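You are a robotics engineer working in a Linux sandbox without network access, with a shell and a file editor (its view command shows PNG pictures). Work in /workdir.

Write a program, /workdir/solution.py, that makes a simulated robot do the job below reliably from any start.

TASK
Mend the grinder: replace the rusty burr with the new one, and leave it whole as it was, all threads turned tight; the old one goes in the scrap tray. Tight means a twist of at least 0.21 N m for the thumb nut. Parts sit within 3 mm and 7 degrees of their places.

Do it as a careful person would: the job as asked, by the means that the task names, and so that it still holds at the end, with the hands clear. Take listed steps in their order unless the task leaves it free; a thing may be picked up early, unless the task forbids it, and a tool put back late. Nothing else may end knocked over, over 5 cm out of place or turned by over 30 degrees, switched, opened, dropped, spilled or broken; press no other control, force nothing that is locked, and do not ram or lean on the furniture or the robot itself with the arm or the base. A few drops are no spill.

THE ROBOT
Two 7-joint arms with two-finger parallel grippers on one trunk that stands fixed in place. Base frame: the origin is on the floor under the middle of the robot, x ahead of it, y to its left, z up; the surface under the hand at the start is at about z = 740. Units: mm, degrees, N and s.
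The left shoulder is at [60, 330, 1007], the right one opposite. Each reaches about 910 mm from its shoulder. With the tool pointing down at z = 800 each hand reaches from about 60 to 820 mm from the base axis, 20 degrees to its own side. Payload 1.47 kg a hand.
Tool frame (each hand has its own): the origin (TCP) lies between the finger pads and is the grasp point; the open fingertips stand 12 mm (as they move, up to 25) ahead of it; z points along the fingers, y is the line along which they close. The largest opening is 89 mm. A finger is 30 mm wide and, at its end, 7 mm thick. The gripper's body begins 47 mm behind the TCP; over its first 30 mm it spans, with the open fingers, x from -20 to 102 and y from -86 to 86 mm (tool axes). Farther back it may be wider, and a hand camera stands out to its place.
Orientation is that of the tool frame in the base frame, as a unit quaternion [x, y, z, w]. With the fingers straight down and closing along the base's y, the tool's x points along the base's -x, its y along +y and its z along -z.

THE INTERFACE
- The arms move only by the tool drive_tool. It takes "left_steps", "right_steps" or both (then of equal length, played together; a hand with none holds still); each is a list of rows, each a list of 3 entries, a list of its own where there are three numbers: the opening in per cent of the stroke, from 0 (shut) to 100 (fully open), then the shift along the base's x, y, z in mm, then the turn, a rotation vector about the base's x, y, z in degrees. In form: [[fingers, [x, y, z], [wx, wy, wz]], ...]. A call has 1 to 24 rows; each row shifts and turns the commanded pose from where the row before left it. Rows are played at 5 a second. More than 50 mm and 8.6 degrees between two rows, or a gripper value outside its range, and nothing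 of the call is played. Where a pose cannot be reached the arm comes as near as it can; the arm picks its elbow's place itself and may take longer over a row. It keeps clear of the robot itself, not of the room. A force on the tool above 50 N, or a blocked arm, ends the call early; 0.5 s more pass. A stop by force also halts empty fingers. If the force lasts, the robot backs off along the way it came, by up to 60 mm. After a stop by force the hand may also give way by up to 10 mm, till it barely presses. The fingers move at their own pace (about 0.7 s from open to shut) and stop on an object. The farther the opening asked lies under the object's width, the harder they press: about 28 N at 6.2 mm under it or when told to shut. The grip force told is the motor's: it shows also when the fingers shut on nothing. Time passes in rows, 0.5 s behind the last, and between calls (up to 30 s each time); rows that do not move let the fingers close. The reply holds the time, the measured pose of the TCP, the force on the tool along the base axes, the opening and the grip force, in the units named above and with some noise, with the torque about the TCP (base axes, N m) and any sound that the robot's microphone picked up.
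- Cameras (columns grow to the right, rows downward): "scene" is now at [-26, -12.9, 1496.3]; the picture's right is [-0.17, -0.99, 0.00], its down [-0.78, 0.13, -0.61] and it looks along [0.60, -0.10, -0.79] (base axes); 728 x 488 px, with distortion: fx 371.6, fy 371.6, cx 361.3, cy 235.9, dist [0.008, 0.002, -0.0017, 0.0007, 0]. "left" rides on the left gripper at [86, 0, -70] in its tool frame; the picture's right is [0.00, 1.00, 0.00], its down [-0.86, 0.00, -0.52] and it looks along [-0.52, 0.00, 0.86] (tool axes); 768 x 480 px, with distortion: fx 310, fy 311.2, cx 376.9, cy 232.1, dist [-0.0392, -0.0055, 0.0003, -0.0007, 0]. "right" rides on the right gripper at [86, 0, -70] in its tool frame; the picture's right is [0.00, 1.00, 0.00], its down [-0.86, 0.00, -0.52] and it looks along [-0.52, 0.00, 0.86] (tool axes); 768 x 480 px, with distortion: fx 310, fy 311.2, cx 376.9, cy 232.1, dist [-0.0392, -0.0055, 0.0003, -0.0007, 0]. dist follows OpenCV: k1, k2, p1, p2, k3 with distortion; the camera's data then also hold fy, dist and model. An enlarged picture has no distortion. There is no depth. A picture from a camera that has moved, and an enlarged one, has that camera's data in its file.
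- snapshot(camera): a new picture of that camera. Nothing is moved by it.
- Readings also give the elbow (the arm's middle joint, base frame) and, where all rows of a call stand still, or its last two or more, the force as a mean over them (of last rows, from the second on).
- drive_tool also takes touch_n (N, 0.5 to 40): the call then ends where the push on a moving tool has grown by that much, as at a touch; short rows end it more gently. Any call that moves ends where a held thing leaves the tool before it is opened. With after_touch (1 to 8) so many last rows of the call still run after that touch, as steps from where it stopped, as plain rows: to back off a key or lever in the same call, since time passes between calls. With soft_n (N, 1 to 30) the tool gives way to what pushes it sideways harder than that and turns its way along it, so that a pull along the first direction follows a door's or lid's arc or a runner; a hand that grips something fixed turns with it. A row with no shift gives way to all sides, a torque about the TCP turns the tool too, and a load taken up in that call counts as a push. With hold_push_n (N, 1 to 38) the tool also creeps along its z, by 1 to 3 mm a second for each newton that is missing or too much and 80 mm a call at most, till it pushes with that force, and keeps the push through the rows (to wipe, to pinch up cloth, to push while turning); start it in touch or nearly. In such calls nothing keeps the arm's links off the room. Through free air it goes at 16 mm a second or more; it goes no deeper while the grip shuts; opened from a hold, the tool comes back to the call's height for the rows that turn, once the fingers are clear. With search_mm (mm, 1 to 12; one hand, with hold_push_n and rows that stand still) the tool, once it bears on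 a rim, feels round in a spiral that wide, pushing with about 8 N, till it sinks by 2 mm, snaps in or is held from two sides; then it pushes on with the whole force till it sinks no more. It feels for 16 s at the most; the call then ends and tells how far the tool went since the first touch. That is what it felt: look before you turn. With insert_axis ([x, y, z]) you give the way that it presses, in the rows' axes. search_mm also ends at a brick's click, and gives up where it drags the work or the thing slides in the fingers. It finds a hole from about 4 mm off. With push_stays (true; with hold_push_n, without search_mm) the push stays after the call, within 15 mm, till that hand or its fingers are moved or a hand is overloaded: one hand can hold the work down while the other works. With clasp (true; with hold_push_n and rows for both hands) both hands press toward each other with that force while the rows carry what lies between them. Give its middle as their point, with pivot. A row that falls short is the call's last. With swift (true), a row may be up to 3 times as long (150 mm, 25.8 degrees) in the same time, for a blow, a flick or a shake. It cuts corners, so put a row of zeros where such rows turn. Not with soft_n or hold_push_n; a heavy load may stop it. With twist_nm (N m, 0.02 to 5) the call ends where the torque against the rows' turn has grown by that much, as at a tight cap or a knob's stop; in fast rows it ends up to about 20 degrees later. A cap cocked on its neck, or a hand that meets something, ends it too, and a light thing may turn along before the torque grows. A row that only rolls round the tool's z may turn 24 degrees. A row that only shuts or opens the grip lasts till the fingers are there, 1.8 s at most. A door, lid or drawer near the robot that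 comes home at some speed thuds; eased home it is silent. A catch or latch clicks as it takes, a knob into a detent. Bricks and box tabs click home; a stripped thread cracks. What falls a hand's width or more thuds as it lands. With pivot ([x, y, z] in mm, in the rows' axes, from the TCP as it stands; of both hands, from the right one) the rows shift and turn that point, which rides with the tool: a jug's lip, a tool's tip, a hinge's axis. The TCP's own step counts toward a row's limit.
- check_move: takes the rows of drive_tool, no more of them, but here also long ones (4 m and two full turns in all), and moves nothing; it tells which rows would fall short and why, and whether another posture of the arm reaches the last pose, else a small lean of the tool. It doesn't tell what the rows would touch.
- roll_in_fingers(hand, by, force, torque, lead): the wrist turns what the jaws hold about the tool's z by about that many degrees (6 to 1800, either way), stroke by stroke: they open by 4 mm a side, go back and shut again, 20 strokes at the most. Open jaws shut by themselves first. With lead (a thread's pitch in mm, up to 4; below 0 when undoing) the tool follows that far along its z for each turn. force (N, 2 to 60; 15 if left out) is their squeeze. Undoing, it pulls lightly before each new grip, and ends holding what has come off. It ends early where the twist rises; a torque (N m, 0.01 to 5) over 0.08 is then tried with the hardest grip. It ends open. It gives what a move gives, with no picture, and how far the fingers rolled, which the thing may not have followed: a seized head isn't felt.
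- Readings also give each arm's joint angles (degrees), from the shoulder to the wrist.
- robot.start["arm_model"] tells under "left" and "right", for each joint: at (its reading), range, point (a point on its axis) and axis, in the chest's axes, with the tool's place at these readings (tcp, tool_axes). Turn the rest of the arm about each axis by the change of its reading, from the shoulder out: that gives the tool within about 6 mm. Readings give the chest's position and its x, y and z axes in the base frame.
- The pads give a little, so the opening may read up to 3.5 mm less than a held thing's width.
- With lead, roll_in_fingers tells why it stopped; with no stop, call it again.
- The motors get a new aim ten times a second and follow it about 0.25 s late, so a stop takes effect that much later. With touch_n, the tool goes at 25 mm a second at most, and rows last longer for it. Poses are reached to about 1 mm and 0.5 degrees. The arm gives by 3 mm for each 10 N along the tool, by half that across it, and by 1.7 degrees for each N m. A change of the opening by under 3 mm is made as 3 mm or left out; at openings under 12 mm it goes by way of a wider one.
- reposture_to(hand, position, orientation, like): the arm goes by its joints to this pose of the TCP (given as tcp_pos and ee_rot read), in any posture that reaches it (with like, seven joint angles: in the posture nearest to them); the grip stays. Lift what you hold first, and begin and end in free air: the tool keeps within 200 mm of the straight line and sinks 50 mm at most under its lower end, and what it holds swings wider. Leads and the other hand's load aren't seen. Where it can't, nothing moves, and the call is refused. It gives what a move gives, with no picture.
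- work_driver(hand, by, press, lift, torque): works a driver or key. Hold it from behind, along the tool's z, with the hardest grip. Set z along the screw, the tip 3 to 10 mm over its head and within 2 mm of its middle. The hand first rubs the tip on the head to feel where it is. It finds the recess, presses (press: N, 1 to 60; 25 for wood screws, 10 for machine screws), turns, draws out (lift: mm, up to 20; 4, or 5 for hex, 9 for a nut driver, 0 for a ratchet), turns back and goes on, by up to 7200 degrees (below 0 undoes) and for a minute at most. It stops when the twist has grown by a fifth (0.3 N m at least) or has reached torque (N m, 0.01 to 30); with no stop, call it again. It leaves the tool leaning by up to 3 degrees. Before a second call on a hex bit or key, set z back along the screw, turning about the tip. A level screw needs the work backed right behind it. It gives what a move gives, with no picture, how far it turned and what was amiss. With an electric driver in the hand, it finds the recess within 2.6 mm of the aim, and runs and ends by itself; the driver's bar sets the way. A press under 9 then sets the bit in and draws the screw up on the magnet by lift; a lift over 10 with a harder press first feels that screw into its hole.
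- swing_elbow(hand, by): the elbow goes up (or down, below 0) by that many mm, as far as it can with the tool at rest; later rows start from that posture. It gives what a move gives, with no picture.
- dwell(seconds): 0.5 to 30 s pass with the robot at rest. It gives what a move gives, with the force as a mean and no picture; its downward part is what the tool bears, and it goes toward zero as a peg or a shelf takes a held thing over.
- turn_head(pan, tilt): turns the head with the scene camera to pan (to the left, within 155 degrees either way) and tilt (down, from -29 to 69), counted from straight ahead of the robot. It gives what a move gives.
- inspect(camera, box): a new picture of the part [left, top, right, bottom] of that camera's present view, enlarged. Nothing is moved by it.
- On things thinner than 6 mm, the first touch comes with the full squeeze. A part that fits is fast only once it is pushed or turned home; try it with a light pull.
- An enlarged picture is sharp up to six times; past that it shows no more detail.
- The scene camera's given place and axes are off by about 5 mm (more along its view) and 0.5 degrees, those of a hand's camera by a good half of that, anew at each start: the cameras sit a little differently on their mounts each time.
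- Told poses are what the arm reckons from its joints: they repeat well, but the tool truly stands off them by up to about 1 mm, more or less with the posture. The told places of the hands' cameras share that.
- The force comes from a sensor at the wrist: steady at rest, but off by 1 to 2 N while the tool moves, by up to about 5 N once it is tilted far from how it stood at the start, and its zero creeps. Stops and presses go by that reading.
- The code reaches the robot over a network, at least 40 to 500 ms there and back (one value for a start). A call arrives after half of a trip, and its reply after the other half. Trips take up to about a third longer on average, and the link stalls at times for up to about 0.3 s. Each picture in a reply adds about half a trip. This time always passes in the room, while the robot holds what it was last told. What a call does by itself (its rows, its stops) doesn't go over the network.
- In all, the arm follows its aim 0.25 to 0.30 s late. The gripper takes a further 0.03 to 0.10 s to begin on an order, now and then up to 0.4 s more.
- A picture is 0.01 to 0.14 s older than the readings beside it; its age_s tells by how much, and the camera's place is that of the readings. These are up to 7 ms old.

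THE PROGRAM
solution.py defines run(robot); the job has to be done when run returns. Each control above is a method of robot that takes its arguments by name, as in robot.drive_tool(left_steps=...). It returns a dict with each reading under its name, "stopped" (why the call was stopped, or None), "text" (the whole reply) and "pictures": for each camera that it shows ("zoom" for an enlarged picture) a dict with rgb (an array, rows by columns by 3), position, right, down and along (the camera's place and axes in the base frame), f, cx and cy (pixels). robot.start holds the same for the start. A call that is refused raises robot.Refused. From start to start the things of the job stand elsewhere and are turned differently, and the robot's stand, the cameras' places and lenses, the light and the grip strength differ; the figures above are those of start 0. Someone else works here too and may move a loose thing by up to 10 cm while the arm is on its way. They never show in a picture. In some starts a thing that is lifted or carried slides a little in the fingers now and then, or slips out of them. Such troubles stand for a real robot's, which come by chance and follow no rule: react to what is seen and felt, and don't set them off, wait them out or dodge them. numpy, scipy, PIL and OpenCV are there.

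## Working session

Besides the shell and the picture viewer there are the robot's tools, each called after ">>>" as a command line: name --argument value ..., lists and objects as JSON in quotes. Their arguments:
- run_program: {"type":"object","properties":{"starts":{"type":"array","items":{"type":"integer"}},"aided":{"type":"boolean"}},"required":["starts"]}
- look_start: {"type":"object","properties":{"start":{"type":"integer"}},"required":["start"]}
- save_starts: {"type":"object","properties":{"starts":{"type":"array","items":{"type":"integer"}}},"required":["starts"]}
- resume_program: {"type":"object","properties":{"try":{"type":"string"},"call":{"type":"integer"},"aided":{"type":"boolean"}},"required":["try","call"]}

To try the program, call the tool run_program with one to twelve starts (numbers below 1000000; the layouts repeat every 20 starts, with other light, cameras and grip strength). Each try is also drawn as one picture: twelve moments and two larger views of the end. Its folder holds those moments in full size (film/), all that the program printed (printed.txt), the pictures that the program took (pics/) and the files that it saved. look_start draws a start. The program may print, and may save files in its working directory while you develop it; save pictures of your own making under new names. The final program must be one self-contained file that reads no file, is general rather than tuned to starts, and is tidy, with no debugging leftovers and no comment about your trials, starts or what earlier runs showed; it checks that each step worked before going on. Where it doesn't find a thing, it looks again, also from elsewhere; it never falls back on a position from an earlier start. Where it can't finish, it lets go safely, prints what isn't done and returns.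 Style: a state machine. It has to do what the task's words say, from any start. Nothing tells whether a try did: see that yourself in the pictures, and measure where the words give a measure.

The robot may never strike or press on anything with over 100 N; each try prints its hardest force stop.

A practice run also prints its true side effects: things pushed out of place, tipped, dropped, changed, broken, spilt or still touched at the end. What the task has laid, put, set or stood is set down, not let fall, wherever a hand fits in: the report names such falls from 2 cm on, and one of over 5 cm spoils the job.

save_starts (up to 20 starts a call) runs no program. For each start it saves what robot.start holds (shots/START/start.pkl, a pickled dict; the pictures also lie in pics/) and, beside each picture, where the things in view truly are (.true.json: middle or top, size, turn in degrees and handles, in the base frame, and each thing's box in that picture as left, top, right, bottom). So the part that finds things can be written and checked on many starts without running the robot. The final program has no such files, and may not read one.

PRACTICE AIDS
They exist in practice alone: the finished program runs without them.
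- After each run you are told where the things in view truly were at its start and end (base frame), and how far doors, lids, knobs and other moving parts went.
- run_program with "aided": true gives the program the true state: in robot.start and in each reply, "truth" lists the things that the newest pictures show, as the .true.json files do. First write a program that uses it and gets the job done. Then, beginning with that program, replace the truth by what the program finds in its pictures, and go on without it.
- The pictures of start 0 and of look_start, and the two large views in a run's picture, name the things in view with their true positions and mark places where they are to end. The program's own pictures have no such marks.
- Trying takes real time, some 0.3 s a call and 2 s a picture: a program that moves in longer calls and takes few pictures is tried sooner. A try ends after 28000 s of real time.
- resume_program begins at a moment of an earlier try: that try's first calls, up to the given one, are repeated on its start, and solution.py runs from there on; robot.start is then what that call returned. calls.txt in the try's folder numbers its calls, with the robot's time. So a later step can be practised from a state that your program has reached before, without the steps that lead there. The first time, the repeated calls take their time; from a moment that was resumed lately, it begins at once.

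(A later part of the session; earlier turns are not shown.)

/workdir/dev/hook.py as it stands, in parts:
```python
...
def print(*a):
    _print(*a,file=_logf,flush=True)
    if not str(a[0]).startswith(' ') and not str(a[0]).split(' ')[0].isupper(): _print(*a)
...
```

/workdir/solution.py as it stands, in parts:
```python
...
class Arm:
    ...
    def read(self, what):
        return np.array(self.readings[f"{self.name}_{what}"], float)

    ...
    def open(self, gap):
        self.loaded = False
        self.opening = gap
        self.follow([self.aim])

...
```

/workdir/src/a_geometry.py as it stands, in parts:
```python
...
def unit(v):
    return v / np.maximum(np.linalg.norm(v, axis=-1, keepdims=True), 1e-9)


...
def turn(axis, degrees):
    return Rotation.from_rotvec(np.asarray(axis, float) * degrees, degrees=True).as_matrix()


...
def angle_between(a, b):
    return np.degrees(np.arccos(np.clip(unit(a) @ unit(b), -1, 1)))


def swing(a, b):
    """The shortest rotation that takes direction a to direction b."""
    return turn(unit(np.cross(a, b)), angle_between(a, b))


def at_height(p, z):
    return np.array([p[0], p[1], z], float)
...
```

```bash
cd /workdir; cat src/e_plan.py src/f_world.py; sed -n 1,260p src/g_job.py
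```

```text
# ----------------------------------------------------------------------------- planning

class Terrain:
    """The heights of all that stands on the table, widened by a margin."""

    CELL = 2.0

    def __init__(self, level, things, margin):
        self.level = level
        self.grid = np.full(np.ceil(np.ptp(ROOM, axis=0) / self.CELL).astype(int), level, np.float32)
        for shape, pose in things:
            points = pose(shape.surface)
            np.maximum.at(self.grid, self.cells(points), points[:, 2].astype(np.float32))
        self.grid = cv2.dilate(self.grid, disc(round(margin / self.CELL)))

    def cells(self, points):
        index = np.round((points[..., :2] - ROOM[0]) / self.CELL).astype(int)
        return tuple(np.moveaxis(index.clip(0, np.array(self.grid.shape) - 1), -1, 0))

    def room(self, points):
        """How far the points could sink before one of them touches."""
        return (points[..., 2] - self.grid[self.cells(points)]).min(-1)


def route(arm, goal, cloud, terrain, clearance, low):
    """Poses from over the tool to over the goal that keep a cloud of points clear of the terrain.

    A low route goes no higher than it has to, so that what slips has little way to fall.
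    """
    poses = arm.between(arm.aim, goal)
    heights = np.array([pose.t[2] - terrain.room(pose(cloud)) + clearance for pose in poses])
    if not low:
        heights = np.maximum(heights, [pose.t[2] for pose in poses])
    way = 8.0 * np.arange(len(poses))
    heights = (heights - 1.5 * np.abs(way - way[:, None])).max(1)
    return [Pose(at_height(pose.t, z), pose.R) for pose, z in zip(poses, heights)]


def shortfall(t, R, level):
    """How much higher tool poses would have to be for the hand to clear a level."""
    return np.maximum(level + 1.6 - t[:, 2] - (R[:, 2] @ HAND_CORNERS.T).min(1), 0)


def strain(arm, t, R):
    """How awkward tool poses are for an arm; infinite where they are out of the question."""
    along = R[:, :, 2]
    lean = np.degrees(np.arccos(np.clip(-along[:, 2], -1, 1)))
    spin = arm.spin(R) * arm.side
    wrist = t - WRIST_BACK * along - arm.shoulder
    reach = np.hypot((wrist * along).sum(1), np.linalg.norm(np.cross(wrist, along), axis=1) - WRIST_ASIDE)
    cost = ((lean / 35) ** 2 + ((spin - 70) / 150) ** 2 + (np.maximum(np.abs(spin - 135) - 120, 0) / 20) ** 2
            + reach / 400 + (np.maximum(reach - 565, 0) / 40) ** 2 + (np.maximum(260 - reach, 0) / 50) ** 2)
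    roomy = np.hypot(wrist[:, 0], wrist[:, 1]) > ELBOW_ROOM * np.interp(wrist[:, 2], (0, 300), (0.65, 0.92))
    return np.where((lean < 72) & (reach < ARM_LENGTH) & roomy, cost, np.inf)


def fingers_fit(part, pose, grasp):
    """Whether the fingers can come down round the part and close on its site alone."""
    points = grasp.tool.inverse()(part.shape.surface)
    up = (pose @ grasp.tool).R[2]
    coming = np.vstack([points - height * up for height in range(0, 70, 7)])
    return not (hand_shape(grasp.width + 5).holds(points, 1.0) or hand_shape(grasp.width + SLACK).holds(coming, 2.5))


def hand_room(terrain, tool, width):
    """The room under the hand at a grasp, with the fingers shut or open."""
    return min(terrain.room(tool(hand_cloud(gap))) for gap in (width, width + SLACK))


Plan = namedtuple("Plan", "arm grasp goal")
HOVER, HEADROOM = 50, 105  # how high over a grasp the hand comes in, and how high it lifts at the shaft


def plans(source, goals, arms, grasps, level):
    """Ways to take a part from source to one of the (pose, cost) goals, the easiest first.

    Without a source the part is in the hand already. Where the fingers would meet the table
    first, the goal is raised by up to a few millimetres.
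    """
    t, R = np.array([g.tool.t for g in grasps]), np.array([g.tool.R for g in grasps])
    options = [np.zeros((0, 5))]
    for a, arm in enumerate(arms):
        taking = np.array([g.cost for g in grasps])
        if source:
            taking += strain(arm, source(t), source.R @ R)
            taking[shortfall(source(t), source.R @ R, level) > 0] = np.inf
        usable = np.flatnonzero(np.isfinite(taking))
        if not len(usable):
            continue
        before = arm.spin(source.R @ R[usable] if source else arm.aim.R)
        for g, (goal, extra) in enumerate(goals):
            there = goal(t[usable]), goal.R @ R[usable]
            lift = shortfall(*there, level)
            cost = taking[usable] + strain(arm, *there) + np.abs(arm.spin(there[1]) - before) / 200 + lift + extra
            table = np.column_stack(np.broadcast_arrays(cost, lift, a, g, usable))
            options.append(table[np.isfinite(cost) & (lift < 6)])
    options = np.vstack(options)
    for _, lift, a, g, k in options[np.argsort(options[:, 0])]:
        yield Plan(arms[int(a)], grasps[int(k)], goals[int(g)][0].shifted(lift * Z))


def first_feasible(candidates, part, source, terrain, reaches):
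    """The first of the plans for which the hand has room and the arm has reach."""
    can_take, refused = {}, []

    def in_reach(arm, tools):
        if any(arm is other and tools[-1].near(tool, 30, 20) for other, tool in refused):
            return False
        lifts = [HEADROOM if tool.t[2] > terrain.level + HEADROOM else HOVER for tool in tools]
        if reaches(arm, [tool.shifted(height * Z) for tool, lift in zip(tools, lifts) for height in (lift, 0, lift)]):
            return True
        refused.append((arm, tools[-1]))
        return False

    for arm, grasp, goal in candidates:
        taken = [source @ grasp.tool] if source else []
        if source and id(grasp) not in can_take:
            can_take[id(grasp)] = hand_room(terrain, taken[0], grasp.width) > 1.5 and fingers_fit(part, source, grasp)
        if source and not can_take[id(grasp)]:
            continue
        if hand_room(terrain, goal @ grasp.tool, grasp.width) < (1 if source else -2):
            continue
        if (not source or in_reach(arm, taken)) and in_reach(arm, taken + [goal @ grasp.tool]):
            return Plan(arm, grasp, goal)
        if len(refused) > 40:
            break
    return None
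# ----------------------------------------------------------------------------- the workbench

class Failed(Exception):
    """The job can't be finished."""


class Bench:
    """What is known of the table and of the things on it."""

    def __init__(self):
        self.level, self.outline = TABLE, None
        self.nut, self.crank, self.rusty, self.new = self.parts = make_parts()
        self.grinder = Thing("grinder", HOUSING, 90)
        self.tray = Thing("scrap tray", tray_shape(), 180, paint=is_red)
        self.leaflet = Thing("leaflet", leaflet_shape(), 360, paint=is_grey)
        self.crank_yaw = 0.0

    def standing(self, without=None):
        """(shape, pose) of everything whose place is known."""
        things = (self.grinder, self.tray, self.leaflet, *self.parts)
        return [(thing.shape, thing.pose) for thing in things if thing.pose and thing is not without]

    def terrain(self, margin, without=None):
        return Terrain(self.level, self.standing(without), margin)

    def on_axis(self, height):
        return self.grinder.pose.t + height * Z

    def on_shaft(self, part):
        x, y, z = part.pose.t - self.grinder.pose.t
        return part.pose.tilt < 12 and np.hypot(x, y) < 4 and part.seat - 12 < z < STUD_TOP

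    def seated(self, part):
        if not (part.pose and self.on_shaft(part)):
            return False
        turned = 0 if part is self.nut else abs(wrap(part.pose.yaw - self.crank_yaw, part.period))
        return abs(part.pose.t[2] - self.on_axis(part.seat)[2]) < 3 and part.pose.tilt < 6 and turned < 7

    def on_table(self, part):
        return bool(part.pose) and part.bottom < self.level + TRAY_FLOOR + 5

    def adrift(self, part):
        """Whether the part lies loose on the grinder."""
        return bool(part.pose) and not (self.on_table(part) or self.on_shaft(part))

    def in_tray(self, part):
        return self.on_table(part) and np.all(np.abs(self.tray.pose.inverse()(part.middle)[:2]) < TRAY_INSIDE - 10)

    def may_lie(self, part, pose):
        """Whether a pose is over the table and clear of the other things."""
        points = pose(part.shape.sparse)
        sunk = self.terrain(0, without=part).room(points[:, None]) < -4
        return sunk.mean() < 0.2 and cv2.pointPolygonTest(self.outline, points.mean(0)[:2], False) > 0

    def clears_funnel(self, part, pose):
        """Whether a pose keeps the part out of the hopper's wall."""
        x, y, z = (pose(part.shape.surface) - self.grinder.pose.t).T
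        depth = np.interp(np.hypot(x, y), *FUNNEL[1:].T, left=0, right=0) - z
        return not np.any((depth > 3) & (depth < 10))

    def seats(self, part):
        """The (pose, cost) goals in which the part sits on the shaft."""
        return [(upright(self.on_axis(part.seat), self.crank_yaw + yaw), 0) for yaw in range(0, 360, part.period)]

    def tray_places(self, part):
        middle = self.tray.pose.t + TRAY_FLOOR * Z
        return [(part.laid(R, middle), Pose(R=R).tilt / 300) for R in part.restings()]

    def table_places(self, part, arms, count=4):
        """Goals on free spots near the grinder that both arms reach.

        The more upright the better; what has to lie is best left with its top toward the robot.
        """
        terrain = self.terrain(4, without=part)
        free = cv2.distanceTransform((terrain.grid < self.level + 1).astype(np.uint8), cv2.DIST_L2, 5) * terrain.CELL
        spots = np.array(list(product(*(np.arange(low, high, 20.0) for low, high in ROOM.T))))
        edge = np.array([cv2.pointPolygonTest(self.outline, tuple(spot), True) for spot in spots])
        reach = np.max([np.linalg.norm(spots - arm.shoulder[:2], axis=1) for arm in arms], axis=0)
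        offset = spots - self.grinder.pose.t[:2]
        crowding = np.maximum(part.shape.radius + 70 - free[terrain.cells(spots)], 0) + np.maximum(130 - edge, 0)
        cost = np.linalg.norm(offset, axis=1) + 4 * np.maximum(reach - 660, 0) + 6 * crowding
        goals = []
        for _ in range(count):
            spot, least = at_height(spots[cost.argmin()], self.level), cost.min()
            cost[np.linalg.norm(spots - spot[:2], axis=1) < 90] = np.inf
            goals += [(part.laid(R, spot), least / 100 + Pose(R=R).tilt / 4 + 4 * R[0, 2]) for R in part.restings()]
        return goals
# ----------------------------------------------------------------------------- the job

TIGHT, TWIST = 0.21, 0.31  # N m: what the thumb nut needs, and what it is given
STROKE = 240  # degrees of one turn of the wrist at the nut


class Job:
    """The state machine. Each state is a method that returns the next one."""

    def __init__(self, robot):
        self.robot, self.bench = robot, Bench()
        readings = dict(robot.start)
        self.arms = [Arm(robot, readings, "left", 1), Arm(robot, readings, "right", -1)]
        self.head = Camera(robot, "scene", Mount(5, 0.5))
        self.part = self.errand = self.plan = self.hold = None
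        self.bumps = []  # tool poses on the way to which the hand has met something
        self.tight, self.nut_stuck, self.idle_twist, self.moves = True, False, 0.0, 0

    def run(self):
        state, mishaps = self.survey, 0
        while state:
            try:
                state = state()
            except Slipped:
                print(f"The {self.part.name} slipped out of the fingers.")
                state = self.recover
            except (Blocked, self.robot.Refused) as trouble:
                print(f"Trouble: {trouble}")
                mishaps += 1
                state = self.back_off if mishaps < 6 else self.give_up
            except Failed as reason:
                print(f"Giving up: {reason}.")
                state = self.give_up

    # ------------------------------------------------------------------ states: getting ready

    def survey(self):
        """Finds the table, the grinder, the leaflet and the tray: from the head, else from all round."""
        bench = self.bench
        for arm in self.arms:
            arm.glide(arm.rest)
            arm.untwist()
        bench.outline = Chart(self.head.look(ROOM_CORNERS, 0, []), bench.level).table_outline()
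        if bench.outline is None:
            raise Failed("the table was not seen")
        for view in self.outlooks():
            for thing in (bench.grinder, bench.leaflet):
                thing.pose = thing.pose or self.sweep(thing, view)
                view.screens += [(thing.shape, thing.pose)] if thing.pose else []
            if not bench.tray.pose:
                self.sight_tray(view)
            if bench.grinder.pose and bench.leaflet.pose:
                break
        if not bench.grinder.pose:
            raise Failed("the grinder was not found")
        return self.calibrate

    def calibrate(self):
        """Each hand's camera circles the grinder, which pins down both the grinder and the camera."""
        bench = self.bench
        rough = bench.grinder.pose
        for arm in sorted(self.arms, key=lambda arm: -apart(arm.shoulder, rough.t)):
            self.use(arm)
            views = self.circle_grinder()
            if not bench.crank.pose:
                self.read_stack(views)
                self.refine_camera(views, rise=8)
                self.feel_height()
            self.refine_camera(views, rise=0.1)
        shift = bench.grinder.pose.t - rough.t
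        self.head.mount.correction = Pose(-self.head.full.told.R @ shift)
        for thing in (bench.leaflet, bench.tray):
            thing.pose = thing.pose and thing.pose.shifted(shift)
        return self.choose

    def choose(self):
        """Picks the next step from where the parts are."""
        bench = self.bench
        nut, crank, rusty, new = bench.parts
        if not (bench.tray.pose or any(self.sight_tray(view) for view in self.outlooks())):
            raise Failed("the scrap tray was not found")
        if not bench.in_tray(rusty):
            todo = [(part, "table") for part in (nut, crank) if not bench.on_table(part)]
            todo += [(part, "table") for part in (nut, crank, new) if bench.in_tray(part)] + [(rusty, "tray")]
        else:
            todo = [(part, "shaft") for part in (new, crank) if not bench.seated(part)]
            todo += [] if bench.seated(nut) and self.tight else [(nut, "table" if self.nut_stuck else "shaft")]
        if bench.adrift(nut):
            todo = [(part, "table") for part in (crank, nut) if not bench.on_table(part)]
        if not todo:
            return self.finish
        lost = [part for part in bench.parts if not part.pose]
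        self.part, self.errand = (lost[0], None) if lost else todo[0]
        self.moves += 1
        if self.moves > 60:
            raise Failed("too many tries")
        return self.find if lost else self.take

    def find(self):
        """Looks for a part whose place isn't known: from here, from the head, then from all round."""
        part, bench = self.part, self.bench
        if part.lost_at is not None and apart(part.lost_at, bench.on_axis(0)) < 85 and self.search_hopper():
            return self.choose
        for anyhow in (False, True):
            tried = []
            for view in self.outlooks():
                for place in Chart(view, bench.level).strays(part.paint, bench.outline, 0.1 if anyhow else 0.3):
                    if all(apart(place, other) > 25 for other in tried):
                        tried.append(place)
                        if self.examine(at_height(place, bench.level), anyhow):
                            return self.choose
            if self.search_hopper() or self.examine(bench.tray.pose.t + TRAY_FLOOR * Z, anyhow):
                return self.choose
        raise Failed(f"the {part.name} was not found")

    # ------------------------------------------------------------------ states: moving a part

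    def take(self):
        """Comes down on the part, looking again on the way, and grips it."""
        part, bench = self.part, self.bench
        screwing = part is bench.nut and bench.on_shaft(part)
        self.plan = self.plan_for(self.errand, self.arms, part.grasps, self.source())
        arm, grasp = self.arm, self.plan.grasp
        self.travel((self.source() @ grasp.tool).shifted(HOVER * Z), grasp.width + SLACK)
        for height in (HOVER, 0):
            before = self.source()
            bumped = height == 0 and arm.glide(before @ grasp.tool, 5, 2, touch_n=6)
            seen = self.confirm()
            if bumped:
                self.bumps.append(before @ grasp.tool)
            if bumped or not seen or not self.source().near(before, 6 if height else 3, 10):
                arm.rise(60 - height)
                return self.choose
            tool = (self.source() @ grasp.tool).shifted(height * Z)
            if not arm.pose.near(tool, 1.2, 1.2):
                arm.glide(tool, 3, 3)
        if screwing:
            return self.screw if self.errand == "shaft" else self.unscrew
        return self.lift if self.clasp() else self.recover

    def unscrew(self):
        """Turns the nut back stroke by stroke until a light pull lifts it off."""
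        self.tight = self.nut_stuck = False
        for _ in range(24):
            if not self.regrip_nut(+1):
                return self.recover
            self.turn_nut(STROKE, 22)
            if not self.arm.rise(10, 1.2, touch_n=6):
                self.part.pose = self.arm.pose @ self.hold
                return self.lift
        raise Failed("the thumb nut doesn't come off")

    def lift(self):
        """Lifts the part straight up until it is free."""
        bench, arm = self.bench, self.arm
        free = bench.on_axis(STUD_TOP + 12)[2] if bench.on_shaft(self.part) else self.part.bottom + 30
        by = free - self.part.bottom
        if arm.rise(max(by, 1), 5, touch_n=18):
            arm.relax()
            self.let_go()
            return self.check
        return self.carry

    def carry(self):
        """Takes the held part to over its goal."""
        arm, bench = self.arm, self.bench
        if not self.measure_hold():
            self.hold, self.errand = self.hold.shifted(20 * Z), "table"
        held = self.plan.grasp._replace(tool=self.hold.inverse())
        self.plan = self.plan_for(self.errand, [arm], [held], None)
        goal = self.plan.goal
        mounting = apart(goal.t, bench.on_axis(0)) < 1
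        hover = STUD_TOP + 12 - self.part.seat if mounting else 30
        self.travel((goal @ held.tool).shifted(hover * Z))
        if mounting:
            return self.mount
        if self.errand == "tray" and apart(goal(self.part.shape.middle), bench.tray.pose.t) < 5 and self.tray_moved():
            return self.carry
        return self.set_down

    def set_down(self):
        """Lowers the part until it stands on the table or in the tray."""
        arm, tool = self.arm, self.plan.goal @ self.hold.inverse()
        if not arm.glide(tool.shifted(8 * Z), 5, touch_n=5):
            arm.glide(tool.shifted(-30 * Z), 1.6, touch_n=2.5)
        arm.relax()
        self.let_go()
        return self.check

    def mount(self):
        """Lines the held part up with the shaft and lets it down until it sits."""
        arm, part, bench = self.arm, self.part, self.bench
        above = (STUD_TOP + 5 - part.seat) * Z
        pace, push, enough = (1.6, 4, 11) if part is bench.nut else (3, 10, 2.5)
        for twist in (0, 0, 3, -3):
            if not self.measure_hold(with_hopper=True):
                break
            seat = upright(bench.on_axis(part.seat), self.plan.goal.yaw + twist)
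            tool = seat @ self.hold.inverse()
            if tool.tilt < 168:
                break
            arm.settle(tool.shifted(above))
            arm.glide(tool.shifted(-3 * Z), pace, touch_n=push)
            if arm.pose.t[2] - tool.t[2] > enough:
                arm.feel_for_hole(push)
            arm.relax()
            part.pose = arm.pose @ self.hold
            if arm.pose.t[2] - tool.t[2] < enough:
                if part is bench.nut:
                    self.move_grinder(at_height(part.pose.t, bench.level))
                    return self.screw
                self.let_go()
                return self.check
            arm.glide(at_level(arm.aim, tool.t[2] + above[2] + 7), 5, touch_n=25)
        self.errand = "table"
        return self.carry

    def screw(self):
        """Turns the nut on stroke by stroke until it meets the crank."""
        for _ in range(20):
            if not self.regrip_nut(-1):
                return self.recover
            if self.turn_nut(-STROKE, 12, twist_nm=0.1):
                return self.tighten
        self.nut_stuck = True
        self.let_go()
        return self.check

    def tighten(self):
        """Turns the nut on in small steps until the twist is felt to be enough."""
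        arm = self.arm
        if not self.regrip_nut(-1):
            return self.recover
        twists = [0.0, 0.0, 0.0]
        while len(twists) < 40 and np.mean(twists[-3:]) < TWIST:
            arm.glide(Pose(arm.aim.t, turn(Z, -2.5) @ arm.aim.R), degrees=1.3)
            twists.append(arm.read("torque")[2] - self.idle_twist)
        self.tight = np.mean(twists[-3:]) > TIGHT + 0.04
        self.let_go()
        if self.confirm():
            self.nut_stuck = not self.bench.seated(self.part)
        return self.choose

    def check(self):
        """Looks at where the part has come to rest."""
        self.confirm()
        return self.choose

    # ------------------------------------------------------------------ states: trouble and the end

    def recover(self):
        """After a slip or an empty grip: waits for the part to lie still, and backs away to look."""
        arm = self.arm
        self.part.lose(arm.pose.t)
        arm.open(60)
        self.robot.dwell(seconds=3)
        arm.glide(at_level(arm.aim, max(arm.aim.t[2], self.bench.level + 200)), 20)
        return self.choose
```

```bash
cd /workdir; sed -n 260,640p src/g_job.py; cat dev/build.sh
```

```text
    def back_off(self):
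        """After an arm was held up: gets clear, and goes on with what it holds."""
        if self.arm.loaded:
            self.errand = "table"
            return self.lift
        with suppress(Blocked):
            self.arm.rise(100)
        with suppress(Blocked):
            self.travel(self.arm.rest)
        self.arm.untwist()
        return self.choose if self.bench.crank.pose or self.moves else self.survey

    def give_up(self):
        """Puts down what is held, if that can be done, and withdraws."""
        try:
            if self.arm.loaded:
                self.arm.glide(at_level(self.arm.aim, self.bench.level), 3, touch_n=3)
                self.let_go()
            self.travel(self.arm.rest)
        except (Slipped, Blocked, self.robot.Refused):
            print("The arm could not withdraw.")
        self.report()

    def finish(self):
        self.travel(self.arm.rest)
        self.report()

    def report(self):
        bench = self.bench
        steps = {"the rusty burr in the scrap tray": bench.tray.pose and bench.in_tray(bench.rusty),
                 "the new burr on the shaft": bench.seated(bench.new),
                 "the crank on the shaft": bench.seated(bench.crank),
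                 "the thumb nut on and tight": bench.seated(bench.nut) and self.tight}
        undone = [step for step, done in steps.items() if not done]
        print("Not done: " + ", ".join(undone) + "." if undone else "The grinder is mended.")

    # ------------------------------------------------------------------ moving

    def use(self, arm):
        """Changes hands; the idle one waits out of the way."""
        if arm is not self.arm or (arm.twisted and not arm.loaded):
            self.withdraw()
            self.arm = arm

    def withdraw(self):
        self.travel(self.arm.rest)
        self.arm.untwist()

    def travel(self, goal, gap=None):
        """Moves the working hand to a pose, up and over whatever is in the way."""
        arm, bench = self.arm, self.bench
        if arm.pose.near(goal, 2, 2):
            return
        if arm.loaded:
            cloud = np.vstack([hand_cloud(round(arm.gap)), self.hold(self.part.shape.surface)])
            terrain, over, step = bench.terrain(16, without=self.part), 30, 22
        else:
            arm.opening = gap or 60
            cloud, terrain, over, step = hand_cloud(60), bench.terrain(24), 70, 35
        terrain.grid = np.maximum(terrain.grid, bench.level + over - 12)
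        path = route(arm, goal, cloud, terrain, 12, low=arm.loaded)
        if path[0].t[2] > arm.aim.t[2] + 8:
            arm.glide(path[0], step)
        arm.follow(path[1:], step)
        if path[-1].t[2] > goal.t[2] + 0.5:
            arm.glide(goal, 12)

    def source(self):
        """The pose by which to take the part; on the shaft that is true to the shaft."""
        part, bench = self.part, self.bench
        if part is not bench.nut and bench.seated(part):
            return upright(bench.on_axis(part.seat), part.pose.yaw)
        if bench.on_shaft(part):
            return upright(at_height(bench.on_axis(0), part.pose.t[2]), part.pose.yaw)
        return part.pose.shifted(max(bench.level - part.bottom, 0) * Z)

    def plan_for(self, errand, arms, grasps, source):
        """A plan for the errand, or else for a place on the table from which it can be done."""
        part, bench = self.part, self.bench
        terrain = bench.terrain(2, without=part)
        square = [grasp for grasp in grasps if grasp.square]
        if source and bench.on_shaft(part):
            grasps = square
        places = bench.table_places(part, self.arms)
        choices = [(bench.seats(part), square)] if errand == "shaft" and square else []
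        choices += [(bench.tray_places(part), grasps)] if errand == "tray" else []
        choices += [(places, grasps)] + ([(places, list(rough_grasps(part)))] if source else [])
        for goals, ways in choices:
            plan = first_feasible(plans(source, goals, arms, ways, bench.level), part, source, terrain, self.reaches)
            if plan:
                return plan
        raise Failed(f"there is no way to move the {part.name}")

    def reaches(self, arm, poses):
        """Whether an arm could go through the poses, once the other one is out of its way."""
        if any(pose.near(bump, 6, 10) for pose, bump in product(poses, self.bumps)) and not arm.loaded:
            return False
        self.use(arm)
        return arm.reaches(poses)

    def clasp(self):
        """Grips the part and notes how it lies in the hand."""
        if not self.arm.grip(self.plan.grasp):
            return False
        self.hold = self.arm.pose.inverse() @ self.part.pose
        return True

    def let_go(self):
        arm = self.arm
        self.part.pose = arm.pose @ self.hold
        arm.open(arm.gap + SLACK)
        arm.rise(50)

    def regrip_nut(self, way):
        """Lets go of the nut, winds the wrist back for a stroke that way (+1 undoes) and grips again."""
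        arm, nut, bench = self.arm, self.part, self.bench
        width = self.plan.grasp.width
        arm.open(width + SLACK)
        nut.pose = self.source()
        spin = 135 * arm.side - way * STROKE / 2
        spin += wrap(nut.pose.yaw + 15 - spin, 30)
        tool = Pose(nut.pose.t + (3.5 + fingertip(width)) * Z, attitude(spin))
        rolled = Pose(tool.t, attitude(arm.spin(arm.aim.R)))
        if not arm.aim.near(rolled, 0.5, 0.5):
            arm.glide(rolled, 3, 3)
        arm.glide(tool, degrees=22)
        self.idle_twist = arm.read("torque")[2]
        return self.clasp()

    def turn_nut(self, by, pace, **guards):
        """One stroke that follows the thread; tells whether a guard ended it early."""
        arm, nut = self.arm, self.part
        spin = arm.spin(arm.aim.R)
        stopped = arm.glide(Pose(arm.aim.t + PITCH * by / 360 * Z, attitude(spin + by)), degrees=pace, **guards)
        turned = arm.spin(arm.aim.R) - spin
        height = max(nut.pose.t[2] + PITCH * turned / 360, self.bench.on_axis(nut.seat)[2])
        nut.pose = upright(at_height(nut.pose.t, height), nut.pose.yaw + turned)
        return stopped

    def feel_height(self):
        """Touches the top of the nut with shut fingers, which tells the height of the table."""
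        arm, bench = self.arm, self.bench
        top = Pose(bench.on_axis(STUD_TOP + fingertip(0)), arm.aim.R)
        arm.open(0)
        arm.glide(top.shifted(22 * Z), 15)
        if not arm.glide(top.shifted(-12 * Z), 1.5, touch_n=3):
            raise Failed("the top of the grinder was not felt")
        rise = arm.pose.t[2] - top.t[2]
        arm.rise(30)
        for thing in (bench.grinder, *bench.parts):
            thing.pose = thing.pose and thing.pose.shifted(rise * Z)
        bench.level = bench.grinder.pose.t[2]
        arm.camera.mount.correction = arm.camera.mount.correction.shifted(-rise * arm.camera.full.told.R[:, 2])

    # ------------------------------------------------------------------ looking

    def look(self, points, margin, without=None):
        """A picture by the working hand's camera; its own fingers are among the screens."""
        arm = self.arm
        fingers = (hand_shape(max(round(arm.gap) - 1, 0)), arm.pose)
        return arm.camera.look(points, margin, self.bench.standing(without) + [fingers])

    def sweep(self, thing, view):
        """The pose of a big upright thing anywhere on the table, if it is in the view."""
        bench = self.bench
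        cell = 1.2 * thing.shape.spacing
        half = 40 if thing is bench.leaflet else thing.period / 2
        yaws = np.arange(-half, half, np.degrees(3.5 * cell / thing.shape.radius))
        places = [np.array([x, y, bench.level]) for x, y in product(*(np.arange(*span, 36 * cell) for span in ROOM.T))]
        guesses = [[thing.laid(turn(Z, yaw), place) for yaw in yaws] for place in places
                   if view.inside(view.project(place)) and cv2.pointPolygonTest(bench.outline, place[:2], False) > 0]
        pose, score = match(thing, guesses, [view], 24 * cell, cell, spread_of(20, 2, 0.3, 8), keep=5)
        return upright(at_height(pose.t, bench.level), pose.yaw) if score > thing.sure else None

    def circle_grinder(self):
        """Views of the grinder from three sides, with the hand's camera brought into line by them."""
        bench, arm = self.bench, self.arm
        for first in (15, 40, 65):
            views = []
            for spin, height in ((0, 250), (180, 250), (90, 225)):
                self.travel(Pose(bench.on_axis(height), attitude((first + spin) * arm.side)))
                views.append(self.look(bench.grinder.pose(polygon(85, 140, 12)), 15))
                views[-1].screens = views[-1].screens[-1:]
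            pose, score = calibrate_mount(views, bench.grinder.pose)
            if score > 0.55:
                self.move_grinder(at_height(pose.t, bench.level))
                return views
        raise Failed("the grinder isn't where it was seen")

    def read_stack(self, views):
        """Finds how the crank and the nut are turned; the shaft and the burr go with the crank."""
        bench = self.bench
        for part in (bench.crank, bench.nut):
            guesses = [[upright(bench.on_axis(part.seat), yaw) for yaw in range(0, part.period, 3)]]
            pose, score = match(part, guesses, views, 1.5, 1.2, spread_of(1, 1, 0.3, 3))
            if score < 0.25:
                raise Failed(f"the {part.name} was not seen on the grinder")
            part.pose = upright(bench.on_axis(part.seat), pose.yaw)
        bench.crank_yaw = bench.crank.pose.yaw
        bench.rusty.pose = upright(bench.on_axis(bench.rusty.seat), bench.crank_yaw)

    def refine_camera(self, views, rise):
        """Fits the camera's mount and the whole grinder to the views together."""
        bench, whole = self.bench, Shape(1.5)
        origin = Pose(bench.grinder.pose.t)
        whole.add(HOPPER, Pose())
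        for part in (bench.rusty, bench.crank, bench.nut):
            whole.add(part.shape, origin.inverse() @ part.pose)
        pose, _ = fit(whole, origin, views, spread_of(3, rise, 0.01, 1), (2, 1.5, 1, 0.8, 0.6, 0.5, 0.4, 0.4),
                      self.arm.camera.mount)
        self.move_grinder(pose.t)

    def move_grinder(self, to):
        """Corrects the grinder's place, and with it the places of the parts on its shaft."""
        bench = self.bench
        shift = to - bench.grinder.pose.t
        for thing in [part for part in bench.parts if part.pose and bench.on_shaft(part)] + [bench.grinder]:
            thing.pose = thing.pose.shifted(shift)

    def sight_hopper(self, view):
        """Trims the grinder's place to what this arm's camera sees from here."""
        grinder = self.bench.grinder.pose
        self.move_grinder(grinder.t + hopper_offset(view, grinder))

    def sight_tray(self, view):
        """Takes the tray's place from a view; tells whether it shows there."""
        bench = self.bench
        pose = Chart(view, bench.level + 16).patch(bench.tray.paint, TRAY_INSIDE + 3)
        bench.tray.pose = pose and at_level(pose, bench.level)
        return bool(pose)

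    def confirm(self):
        """Looks at the part where it should be; updates its pose, or forgets it if it is seen to be gone."""
        part, bench = self.part, self.bench
        points = part.pose(part.shape.sparse)
        if bench.on_shaft(part):
            view = self.look(np.vstack([points, bench.grinder.pose(HOPPER.points)]), 6, without=part)
            self.sight_hopper(view)
            guesses = [[self.source() @ Pose(rise * Z, turn(Y, sag)) for rise in (0, -2, 2, -4, 4, -7, 7)]
                       for sag in (0, 3)]
            pose, score = match(part, guesses, [view], 0.5, 0.8, spread_of(0.3, 3, 2, 4), keep=4)
        else:
            view = self.look(points, 14, without=part)
            if not view.shows(part.shape, part.pose):
                return True
            half = 9 if part is bench.crank else part.period / 2
            pose, score = match(part, [part.turned(np.arange(-half, half, 3.75))], [view], 8, 0.8,
                                spread_of(3, 0.5, 2, 6), keep=4)
        if score > part.likely:
            part.pose = pose
        else:
            part.lose(part.middle)
        return bool(part.pose)

    def measure_hold(self, with_hopper=False):
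        """Looks at how the part lies in the fingers; tells whether that could be seen."""
        arm, part, bench = self.arm, self.part, self.bench
        part.pose = arm.pose @ self.hold
        points = part.pose(part.shape.sparse)
        view = self.look(np.vstack([points, bench.grinder.pose(HOPPER.points)]) if with_hopper else points, 8, part)
        grip, pivot = arm.pose(15 * Z), np.radians(arm.pose.R[:, 1])
        guesses = [pose.nudged(np.r_[0, 0, 0, pitch * pivot], grip)
                   for pose in part.turned((0, -4, 4, -8, 8)) for pitch in (0, -5, 5, -12, 12)]
        pose, score = match(part, [guesses], [view], 4, 0.8, spread_of(3, 3, 5, 5), keep=4)
        if score < part.sure + 0.1:
            guesses = [[part.pose.shifted(slide * arm.pose.axis).nudged(np.r_[0, 0, 0, pitch * pivot], grip)
                        for pitch in range(0, 360, 10)] for slide in (0, 7, 14, 21)]
            wide = self.look([grip], 10 + 2 * part.shape.radius, part)
            slid = match(part, guesses, [wide], 15, 1.3, spread_of(4, 6, 8, 8), keep=8)
            pose, score = slid if slid[1] > score + 0.05 else (pose, score)
        if score > 0.85 * part.sure:
            part.pose, self.hold = pose, arm.pose.inverse() @ pose
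        if with_hopper:
            view.screens.append((part.shape, part.pose))
            self.sight_hopper(view)
        return score > 0.85 * part.sure

    def tray_moved(self):
        """Looks at the tray from over it; tells whether it stands elsewhere than was thought."""
        tray = self.bench.tray
        before = tray.pose
        self.part.pose = self.arm.pose @ self.hold
        if not self.sight_tray(self.look(before(tray.shape.sparse), 100, without=tray)):
            self.errand = "table"
        return not tray.pose or apart(tray.pose.t, before.t) > 10

    def outlooks(self):
        """Wide views of the table: from where the hand is, from the head, and from each hand all round."""
        bench = self.bench
        if self.arm.pose.distance(self.arm.rest)[0] > 50:
            yield self.look(at_height(self.arm.pose.t, bench.level) + polygon(200, 0, 8), 0)
            self.withdraw()
        yield self.head.look(at_height(WORKPLACE, bench.level) + 50 * X + polygon(400, 0, 12), 0, bench.standing())
        centre = bench.grinder.pose.t if bench.grinder.pose else at_height(WORKPLACE, bench.level)
        for arm in self.arms:
            for out, spin in ((90, 250), (90, 180), (260, 20), (420, 20)):
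                tool = Pose(centre + [-out / 4, out * arm.side, 330], attitude(spin * arm.side))
                if self.reaches(arm, [tool]):
                    self.travel(tool)
                    yield self.look(at_height(tool.t, bench.level) + polygon(260, 0, 8), 0)

    def viewpoints(self, target, height, apart_by=80):
        """Arms and tool poses over a point, those first from which the camera sees most round it."""
        bench, options = self.bench, []
        around = target + polygon(25, 0, 8)
        terrain = bench.terrain(24)
        for arm, spin in product(self.arms, range(15, 270, 20)):
            tool = Pose(target + height * Z, attitude(spin * arm.side))
            lift = max(12 - terrain.room(tool(hand_cloud(60))), 0)
            tool = tool.shifted(lift * Z)
            eye = tool(arm.camera.from_carrier.inverse().t)
            hidden = np.any([shape.hides(pose.inverse()(around), pose.inverse()(eye))
                             for shape, pose in bench.standing()], axis=0).mean()
            cost = strain(arm, tool.t[None], tool.R[None])[0] + 8 * hidden + lift / 60
            options.append((cost + 0.5 * (arm is not self.arm), arm, tool))
        taken = []
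        for cost, arm, tool in sorted(options, key=lambda option: option[0]):
            fresh = all(angle_between(tool.R[:, 0], other.R[:, 0]) > apart_by for other in taken)
            if np.isfinite(cost) and fresh and self.reaches(arm, [tool]):
                taken.append(tool)
                self.travel(tool)
                yield

    def examine(self, place, anyhow):
        """Looks closely at a place for the part; from more sides while it is unclear how it lies.

        With anyhow it may also lean on something.
        """
        part, views, sightings, weights = self.part, [], [], 0
        pose, score = None, 0.0
        for _ in islice(self.viewpoints(place + 15 * Z, 75 + part.shape.radius), 3):
            view = self.look([place + 15 * Z], part.shape.radius + 45)
            found = [match(part, [part.lyings(rest, place)], [view], 15 + 0.7 * part.shape.radius, 1.3,
                           spread_of(4, 0.7, 2, 8)) for rest in part.rests]
            found = [(pose, score if pose and self.bench.may_lie(part, pose) else 0.0) for pose, score in found]
            views.append(view)
            sightings.append(found)
            weights = weights + np.array([evidence(part, pose, score, view) for pose, score in found])
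            second, first = np.argsort(weights)[-2:]
            pose, score = best_of(found[first] for found in sightings)
            clear = score > part.sure + 0.1 and weights[first] > 1.5 * weights[second]
            if clear or best_of(found)[1] < (0.1 if anyhow else part.likely):
                break
        if anyhow and len(views) > 1 and score < part.sure + 0.1:
            tumbled = match_tumbled(part, place + polygon(18, 4, 4), views, self.bench.may_lie)
            pose, score = best_of([(pose, score), tumbled])
        part.pose = pose if score > part.sure else None
        return bool(part.pose)

    def search_hopper(self):
        """Looks from three sides for the part on the shaft or lying anyhow in or under the hopper."""
        part, bench = self.part, self.bench
        centre = bench.on_axis(HOPPER_TOP + 15)
        views = [self.look([centre], 60 + part.shape.radius) for _ in islice(self.viewpoints(centre + 45 * Z, 95), 3)]
        for view in views:
            view.told = view.told @ Pose(hopper_offset(view, bench.grinder.pose))
        yaws = bench.crank_yaw + np.arange(0, part.period, np.degrees(3.5 / part.shape.radius))
        threaded = [upright(bench.on_axis(z), yaw) for z, yaw in product(np.arange(part.seat, STUD_TOP, 3), yaws)]
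        pose, score = match(part, [threaded], views, 1, 1.3, spread_of(1, 3, 3, 5))
        if score < part.sure:
            places = [polygon(max(26, 0.9 * part.shape.radius), HOPPER_TOP - 10, 8)]
            places += [square(96, HOUSING_TOP)] if part is bench.nut else []
            tumbled = match_tumbled(part, bench.grinder.pose(np.vstack(places)), views, bench.clears_funnel)
            pose, score = best_of([(pose, score), tumbled])
        part.pose = pose if score > part.likely else None
        return bool(part.pose)


def run(robot):
    Job(robot).run()
#!/bin/bash
# usage: build.sh [extra files appended]
cd /workdir
python - "$@" <<'PY'
import sys,glob
s='\n\n'.join(open(f).read().rstrip('\n')+'\n' for f in sorted(glob.glob('src/*.py')))
for f in sys.argv[1:]: s+=open(f).read()
open('solution.py','w').write(s)
compile(s,'solution.py','exec')
PY
```

```bash
cd /workdir; python - <<'PY'
import re
p='src/a_geometry.py'; s=open(p).read()
old='''def swing(a, b):
    """The shortest rotation that takes direction a to direction b."""
    return turn(unit(np.cross(a, b)), angle_between(a, b))


'''
assert old in s; open(p,'w').write(s.replace(old,''))
p='src/g_job.py'; s=open(p).read()
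old='''        arm, nut, bench = self.arm, self.part, self.bench
        width = self.plan.grasp.width'''
assert old in s; open(p,'w').write(s.replace(old,'''        arm, nut = self.arm, self.part
        width = self.plan.grasp.width'''))
PY
dev/build.sh
python - <<'PY'
import ast,re,collections
s=open('/workdir/solution.py').read()
t=ast.parse(s)
words=collections.Counter(re.findall(r'[A-Za-z_]\w*',s))
for n in ast.walk(t):
    if isinstance(n,(ast.FunctionDef,ast.ClassDef)) and words[n.name]<2: print('unused def',n.name)
    if isinstance(n,ast.FunctionDef):
        st={x.id for x in ast.walk(n) if isinstance(x,ast.Name) and isinstance(x.ctx,ast.Store)}
        ld={x.id for x in ast.walk(n) if isinstance(x,ast.Name) and isinstance(x.ctx,ast.Load)}
        args={a.arg for a in n.args.args}
        u=(st|args)-ld-{'_','self'}
        if u: print(n.name,u)
for n in t.body:
    if isinstance(n,ast.Assign):
        for x in ast.walk(n):
            if isinstance(x,ast.Name) and isinstance(x.ctx,ast.Store) and words[x.id]<2: print('unused const',x.id)
    if isinstance(n,(ast.Import,ast.ImportFrom)):
        for a in n.names:
            if words[a.asname or a.name]<2: print('unused import',a.name)
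print(len(s.splitlines()), max(map(len,s.splitlines())))
PY
grep -n "open(\|truth\|pickle\|import os" solution.py | head -20; ls runs | tail -5
```

```text
is_brass {'value'}
is_black {'saturation', 'hue'}
is_rust {'value'}
is_red {'value'}
is_grey {'hue'}
unused def __matmul__
unused def __call__
1915 119
1056:    def open(self, gap):
1063:        self.open(0.0)
1541:        arm.open(60)
1656:        arm.open(arm.gap + SLACK)
1663:        arm.open(width + SLACK)
1689:        arm.open(0)
030_start8
030_start9
031_start7
032_start11
033_start4
```

>>> run_program --starts '[100,101,102,103,104,105,106,107,108,109]' --aided false

```text
start 100: the program ran to its end; ended at 515 s after 270 calls; force stops 0; side effects: none; picture: runs/034_start100/film.png
truly, at the start (base frame, mm): burr middle [603.0, 192.0, 768.0], turned -52.0 degrees; grinder crank middle [570.0, 2.0, 897.0], turned -90.0 degrees; thumb nut middle [570.0, 40.0, 903.0], turned -90.0 degrees; rusty burr middle [570.0, 40.0, 848.0], turned -90.0 degrees; scrap top [465.0, -223.0, 744.0], turned -60.0 degrees; scrap tray middle [465.0, -223.0, 751.0], turned -60.0 degrees
truly, at the end (base frame, mm): burr middle [570.0, 40.0, 848.0], turned 0.0 degrees; grinder crank middle [570.0, 3.0, 897.0], turned -90.0 degrees; thumb nut middle [570.0, 40.0, 903.0], turned 7.0 degrees; rusty burr middle [466.0, -220.0, 772.0], turned -90.0 degrees; scrap top [465.0, -223.0, 744.0], turned -60.0 degrees; scrap tray middle [465.0, -223.0, 751.0], turned -60.0 degrees
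The grinder is mended.

start 101: the program ran to its end; ended at 501 s after 288 calls; force stops 0; side effects: none; picture: runs/034_start101/film.png
truly, at the start (base frame, mm): burr middle [671.0, -85.0, 768.0], turned 172.0 degrees; grinder crank middle [570.0, 2.0, 897.0], turned -90.0 degrees; thumb nut middle [570.0, 40.0, 903.0], turned -90.0 degrees; rusty burr middle [570.0, 40.0, 848.0], turned -90.0 degrees; scrap top [543.0, -192.0, 744.0], turned -61.0 degrees
truly, at the end (base frame, mm): burr middle [570.0, 40.0, 848.0], turned -180.0 degrees; grinder crank middle [570.0, 3.0, 897.0], turned -91.0 degrees; thumb nut middle [570.0, 40.0, 903.0], turned 129.0 degrees; rusty burr middle [546.0, -189.0, 772.0], turned -90.0 degrees; scrap top [543.0, -192.0, 744.0], turned -61.0 degrees; scrap tray middle [543.0, -192.0, 751.0], turned -61.0 degrees
The grinder is mended.

start 102: the program ran to its end; ended at 532 s after 264 calls; force stops 0; side effects: none; picture: runs/034_start102/film.png
truly, at the start (base frame, mm): burr middle [429.0, -16.0, 768.0], turned -110.0 degrees; grinder crank middle [570.0, 2.0, 897.0], turned -90.0 degrees; thumb nut middle [570.0, 40.0, 903.0], turned -90.0 degrees; rusty burr middle [570.0, 40.0, 848.0], turned -90.0 degrees; scrap top [621.0, -228.0, 744.0], turned -90.0 degrees
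truly, at the end (base frame, mm): burr middle [570.0, 40.0, 848.0], turned -90.0 degrees; grinder crank middle [570.0, 3.0, 897.0], turned -91.0 degrees; thumb nut middle [570.0, 40.0, 903.0], turned 128.0 degrees; rusty burr middle [609.0, -210.0, 772.0], turned -90.0 degrees; scrap top [621.0, -228.0, 744.0], turned -90.0 degrees; scrap tray middle [621.0, -228.0, 751.0], turned -90.0 degrees
The grinder is mended.

start 103: the program ran to its end; ended at 488 s after 289 calls; force stops 0; side effects: none; picture: runs/034_start103/film.png
truly, at the start (base frame, mm): burr middle [380.0, 56.0, 768.0], turned 151.0 degrees; grinder crank middle [570.0, 2.0, 897.0], turned -90.0 degrees; thumb nut middle [570.0, 40.0, 903.0], turned -90.0 degrees; rusty burr middle [570.0, 40.0, 848.0], turned -90.0 degrees; scrap top [633.0, -221.0, 744.0], turned -57.0 degrees
truly, at the end (base frame, mm): burr middle [570.0, 39.0, 848.0], turned -180.0 degrees; grinder crank middle [570.0, 3.0, 897.0], turned -91.0 degrees; thumb nut middle [570.0, 40.0, 903.0], turned 9.0 degrees; rusty burr middle [637.0, -223.0, 772.0], turned -90.0 degrees; scrap top [633.0, -221.0, 744.0], turned -57.0 degrees
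The new burr slipped out of the fingers.
The grinder is mended.

start 104: the program ran to its end; ended at 675 s after 369 calls; force stops 0; side effects: none; picture: runs/034_start104/film.png
truly, at the start (base frame, mm): burr middle [520.0, 228.0, 768.0], turned 56.0 degrees; grinder crank middle [570.0, 2.0, 897.0], turned -90.0 degrees; thumb nut middle [570.0, 40.0, 903.0], turned -90.0 degrees; rusty burr middle [570.0, 40.0, 848.0], turned -90.0 degrees; scrap top [489.0, -161.0, 744.0], turned -80.0 degrees; scrap tray middle [489.0, -161.0, 751.0], turned -80.0 degrees
truly, at the end (base frame, mm): burr middle [570.0, 40.0, 848.0], turned 90.0 degrees; grinder crank middle [570.0, 3.0, 897.0], turned -90.0 degrees; thumb nut middle [570.0, 40.0, 903.0], turned 131.0 degrees; rusty burr middle [493.0, -161.0, 772.0], turned -90.0 degrees; scrap top [489.0, -161.0, 744.0], turned -80.0 degrees; scrap tray middle [489.0, -161.0, 751.0], turned -80.0 degrees
The new burr slipped out of the fingers.
The new burr slipped out of the fingers.
The crank slipped out of the fingers.
The grinder is mended.

start 105: the program ran to its end; ended at 482 s after 271 calls; force stops 0; side effects: none; picture: runs/034_start105/film.png
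truly, at the start (base frame, mm): burr middle [622.0, 189.0, 768.0], turned -166.0 degrees; grinder crank middle [570.0, 2.0, 897.0], turned -90.0 degrees; thumb nut middle [570.0, 40.0, 903.0], turned -90.0 degrees; rusty burr middle [570.0, 40.0, 848.0], turned -90.0 degrees; scrap top [499.0, -178.0, 744.0], turned -81.0 degrees; scrap tray middle [499.0, -178.0, 751.0], turned -81.0 degrees
truly, at the end (base frame, mm): burr middle [570.0, 39.0, 848.0], turned 180.0 degrees; grinder crank middle [570.0, 3.0, 897.0], turned -91.0 degrees; thumb nut middle [570.0, 40.0, 903.0], turned 129.0 degrees; rusty burr middle [500.0, -177.0, 772.0], turned -90.0 degrees; scrap top [499.0, -178.0, 744.0], turned -81.0 degrees; scrap tray middle [499.0, -178.0, 751.0], turned -81.0 degrees
The grinder is mended.

start 106: the program ran to its end; ended at 540 s after 279 calls; force stops 0; side effects: none; picture: runs/034_start106/film.png
truly, at the start (base frame, mm): burr middle [645.0, 174.0, 768.0], turned -82.0 degrees; grinder crank middle [570.0, 2.0, 897.0], turned -90.0 degrees; thumb nut middle [570.0, 40.0, 903.0], turned -90.0 degrees; rusty burr middle [570.0, 40.0, 848.0], turned -90.0 degrees; scrap top [475.0, -134.0, 744.0], turned -85.0 degrees; scrap tray middle [475.0, -134.0, 751.0], turned -85.0 degrees
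truly, at the end (base frame, mm): burr middle [570.0, 40.0, 848.0], turned -90.0 degrees; grinder crank middle [570.0, 3.0, 897.0], turned -90.0 degrees; thumb nut middle [570.0, 40.0, 903.0], turned -5.0 degrees; rusty burr middle [481.0, -133.0, 772.0], turned -90.0 degrees; scrap top [475.0, -134.0, 744.0], turned -85.0 degrees; scrap tray middle [475.0, -134.0, 751.0], turned -85.0 degrees
The grinder is mended.

start 107: the program ran to its end; ended at 498 s after 263 calls; force stops 0; side effects: none; picture: runs/034_start107/film.png
truly, at the start (base frame, mm): burr middle [535.0, 191.0, 768.0], turned -89.0 degrees; grinder crank middle [570.0, 2.0, 897.0], turned -90.0 degrees; thumb nut middle [570.0, 40.0, 903.0], turned -90.0 degrees; rusty burr middle [570.0, 40.0, 848.0], turned -90.0 degrees; scrap top [619.0, -183.0, 744.0], turned -97.0 degrees
truly, at the end (base frame, mm): burr middle [570.0, 40.0, 848.0], turned -90.0 degrees; grinder crank middle [570.0, 3.0, 897.0], turned -91.0 degrees; thumb nut middle [570.0, 40.0, 903.0], turned 129.0 degrees; rusty burr middle [624.0, -184.0, 772.0], turned -90.0 degrees; scrap top [619.0, -183.0, 744.0], turned -97.0 degrees
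The grinder is mended.

start 108: the program ran to its end; ended at 551 s after 262 calls; force stops 0; side effects: none; picture: runs/034_start108/film.png
truly, at the start (base frame, mm): burr middle [613.0, 146.0, 768.0], turned 47.0 degrees; grinder crank middle [570.0, -48.0, 897.0], turned -90.0 degrees; thumb nut middle [570.0, -10.0, 903.0], turned -90.0 degrees; rusty burr middle [570.0, -10.0, 848.0], turned -90.0 degrees; scrap top [481.0, -190.0, 744.0], turned -103.0 degrees; scrap tray middle [481.0, -190.0, 751.0], turned -103.0 degrees
truly, at the end (base frame, mm): burr middle [570.0, -10.0, 848.0], turned 90.0 degrees; grinder crank middle [570.0, -47.0, 897.0], turned -90.0 degrees; thumb nut middle [570.0, -10.0, 903.0], turned 8.0 degrees; rusty burr middle [483.0, -187.0, 772.0], turned -90.0 degrees; scrap top [482.0, -190.0, 744.0], turned -103.0 degrees; scrap tray middle [482.0, -190.0, 751.0], turned -103.0 degrees
The grinder is mended.

start 109: the program ran to its end; ended at 512 s after 268 calls; force stops 0; side effects: none; picture: runs/034_start109/film.png
truly, at the start (base frame, mm): burr middle [521.0, 151.0, 768.0], turned -123.0 degrees; grinder crank middle [570.0, -98.0, 897.0], turned -90.0 degrees; thumb nut middle [570.0, -60.0, 903.0], turned -90.0 degrees; rusty burr middle [570.0, -60.0, 848.0], turned -90.0 degrees; scrap top [558.0, -234.0, 744.0], turned -72.0 degrees; scrap tray middle [558.0, -234.0, 751.0], turned -72.0 degrees
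truly, at the end (base frame, mm): burr middle [570.0, -60.0, 848.0], turned -90.0 degrees; grinder crank middle [570.0, -97.0, 897.0], turned -91.0 degrees; thumb nut middle [570.0, -60.0, 903.0], turned 129.0 degrees; rusty burr middle [555.0, -231.0, 772.0], turned -90.0 degrees; scrap top [558.0, -234.0, 744.0], turned -72.0 degrees; scrap tray middle [558.0, -234.0, 751.0], turned -72.0 degrees
The grinder is mended.
```

```bash
cd /workdir; ls runs/034_start104 runs/034_start104/film; tail -30 runs/034_start100/calls.txt | cut -c1-400
```

```text
runs/034_start104:
calls.txt
film
film.png
pics
printed.txt
solution.py

runs/034_start104/film:
00_0s.png
01_41s.png
02_73s.png
03_99s.png
04_126s.png
05_160s.png
06_213s.png
07_265s.png
08_332s.png
09_430s.png
10_559s.png
11_675s.png
241 455.6 s drive_tool
242 461.2 s drive_tool
243 462.3 s drive_tool
244 463.4 s drive_tool
245 466.4 s drive_tool
246 467.5 s drive_tool
247 474.3 s drive_tool
248 476.2 s drive_tool
249 477.1 s drive_tool
250 480.1 s drive_tool
251 481.4 s drive_tool
252 488.4 s drive_tool
253 489.5 s drive_tool
254 492.4 s drive_tool
255 493.5 s drive_tool
256 494.6 s drive_tool
257 495.8 s drive_tool
258 496.9 s drive_tool
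259 498.1 s drive_tool
260 499.2 s drive_tool
261 500.3 s drive_tool
262 501.5 s drive_tool
263 502.6 s drive_tool
264 503.7 s drive_tool
265 504.9 s drive_tool
266 506.0 s drive_tool
267 507.4 s drive_tool
268 508.7 s drive_tool
269 508.9 s inspect
270 514.5 s drive_tool
```

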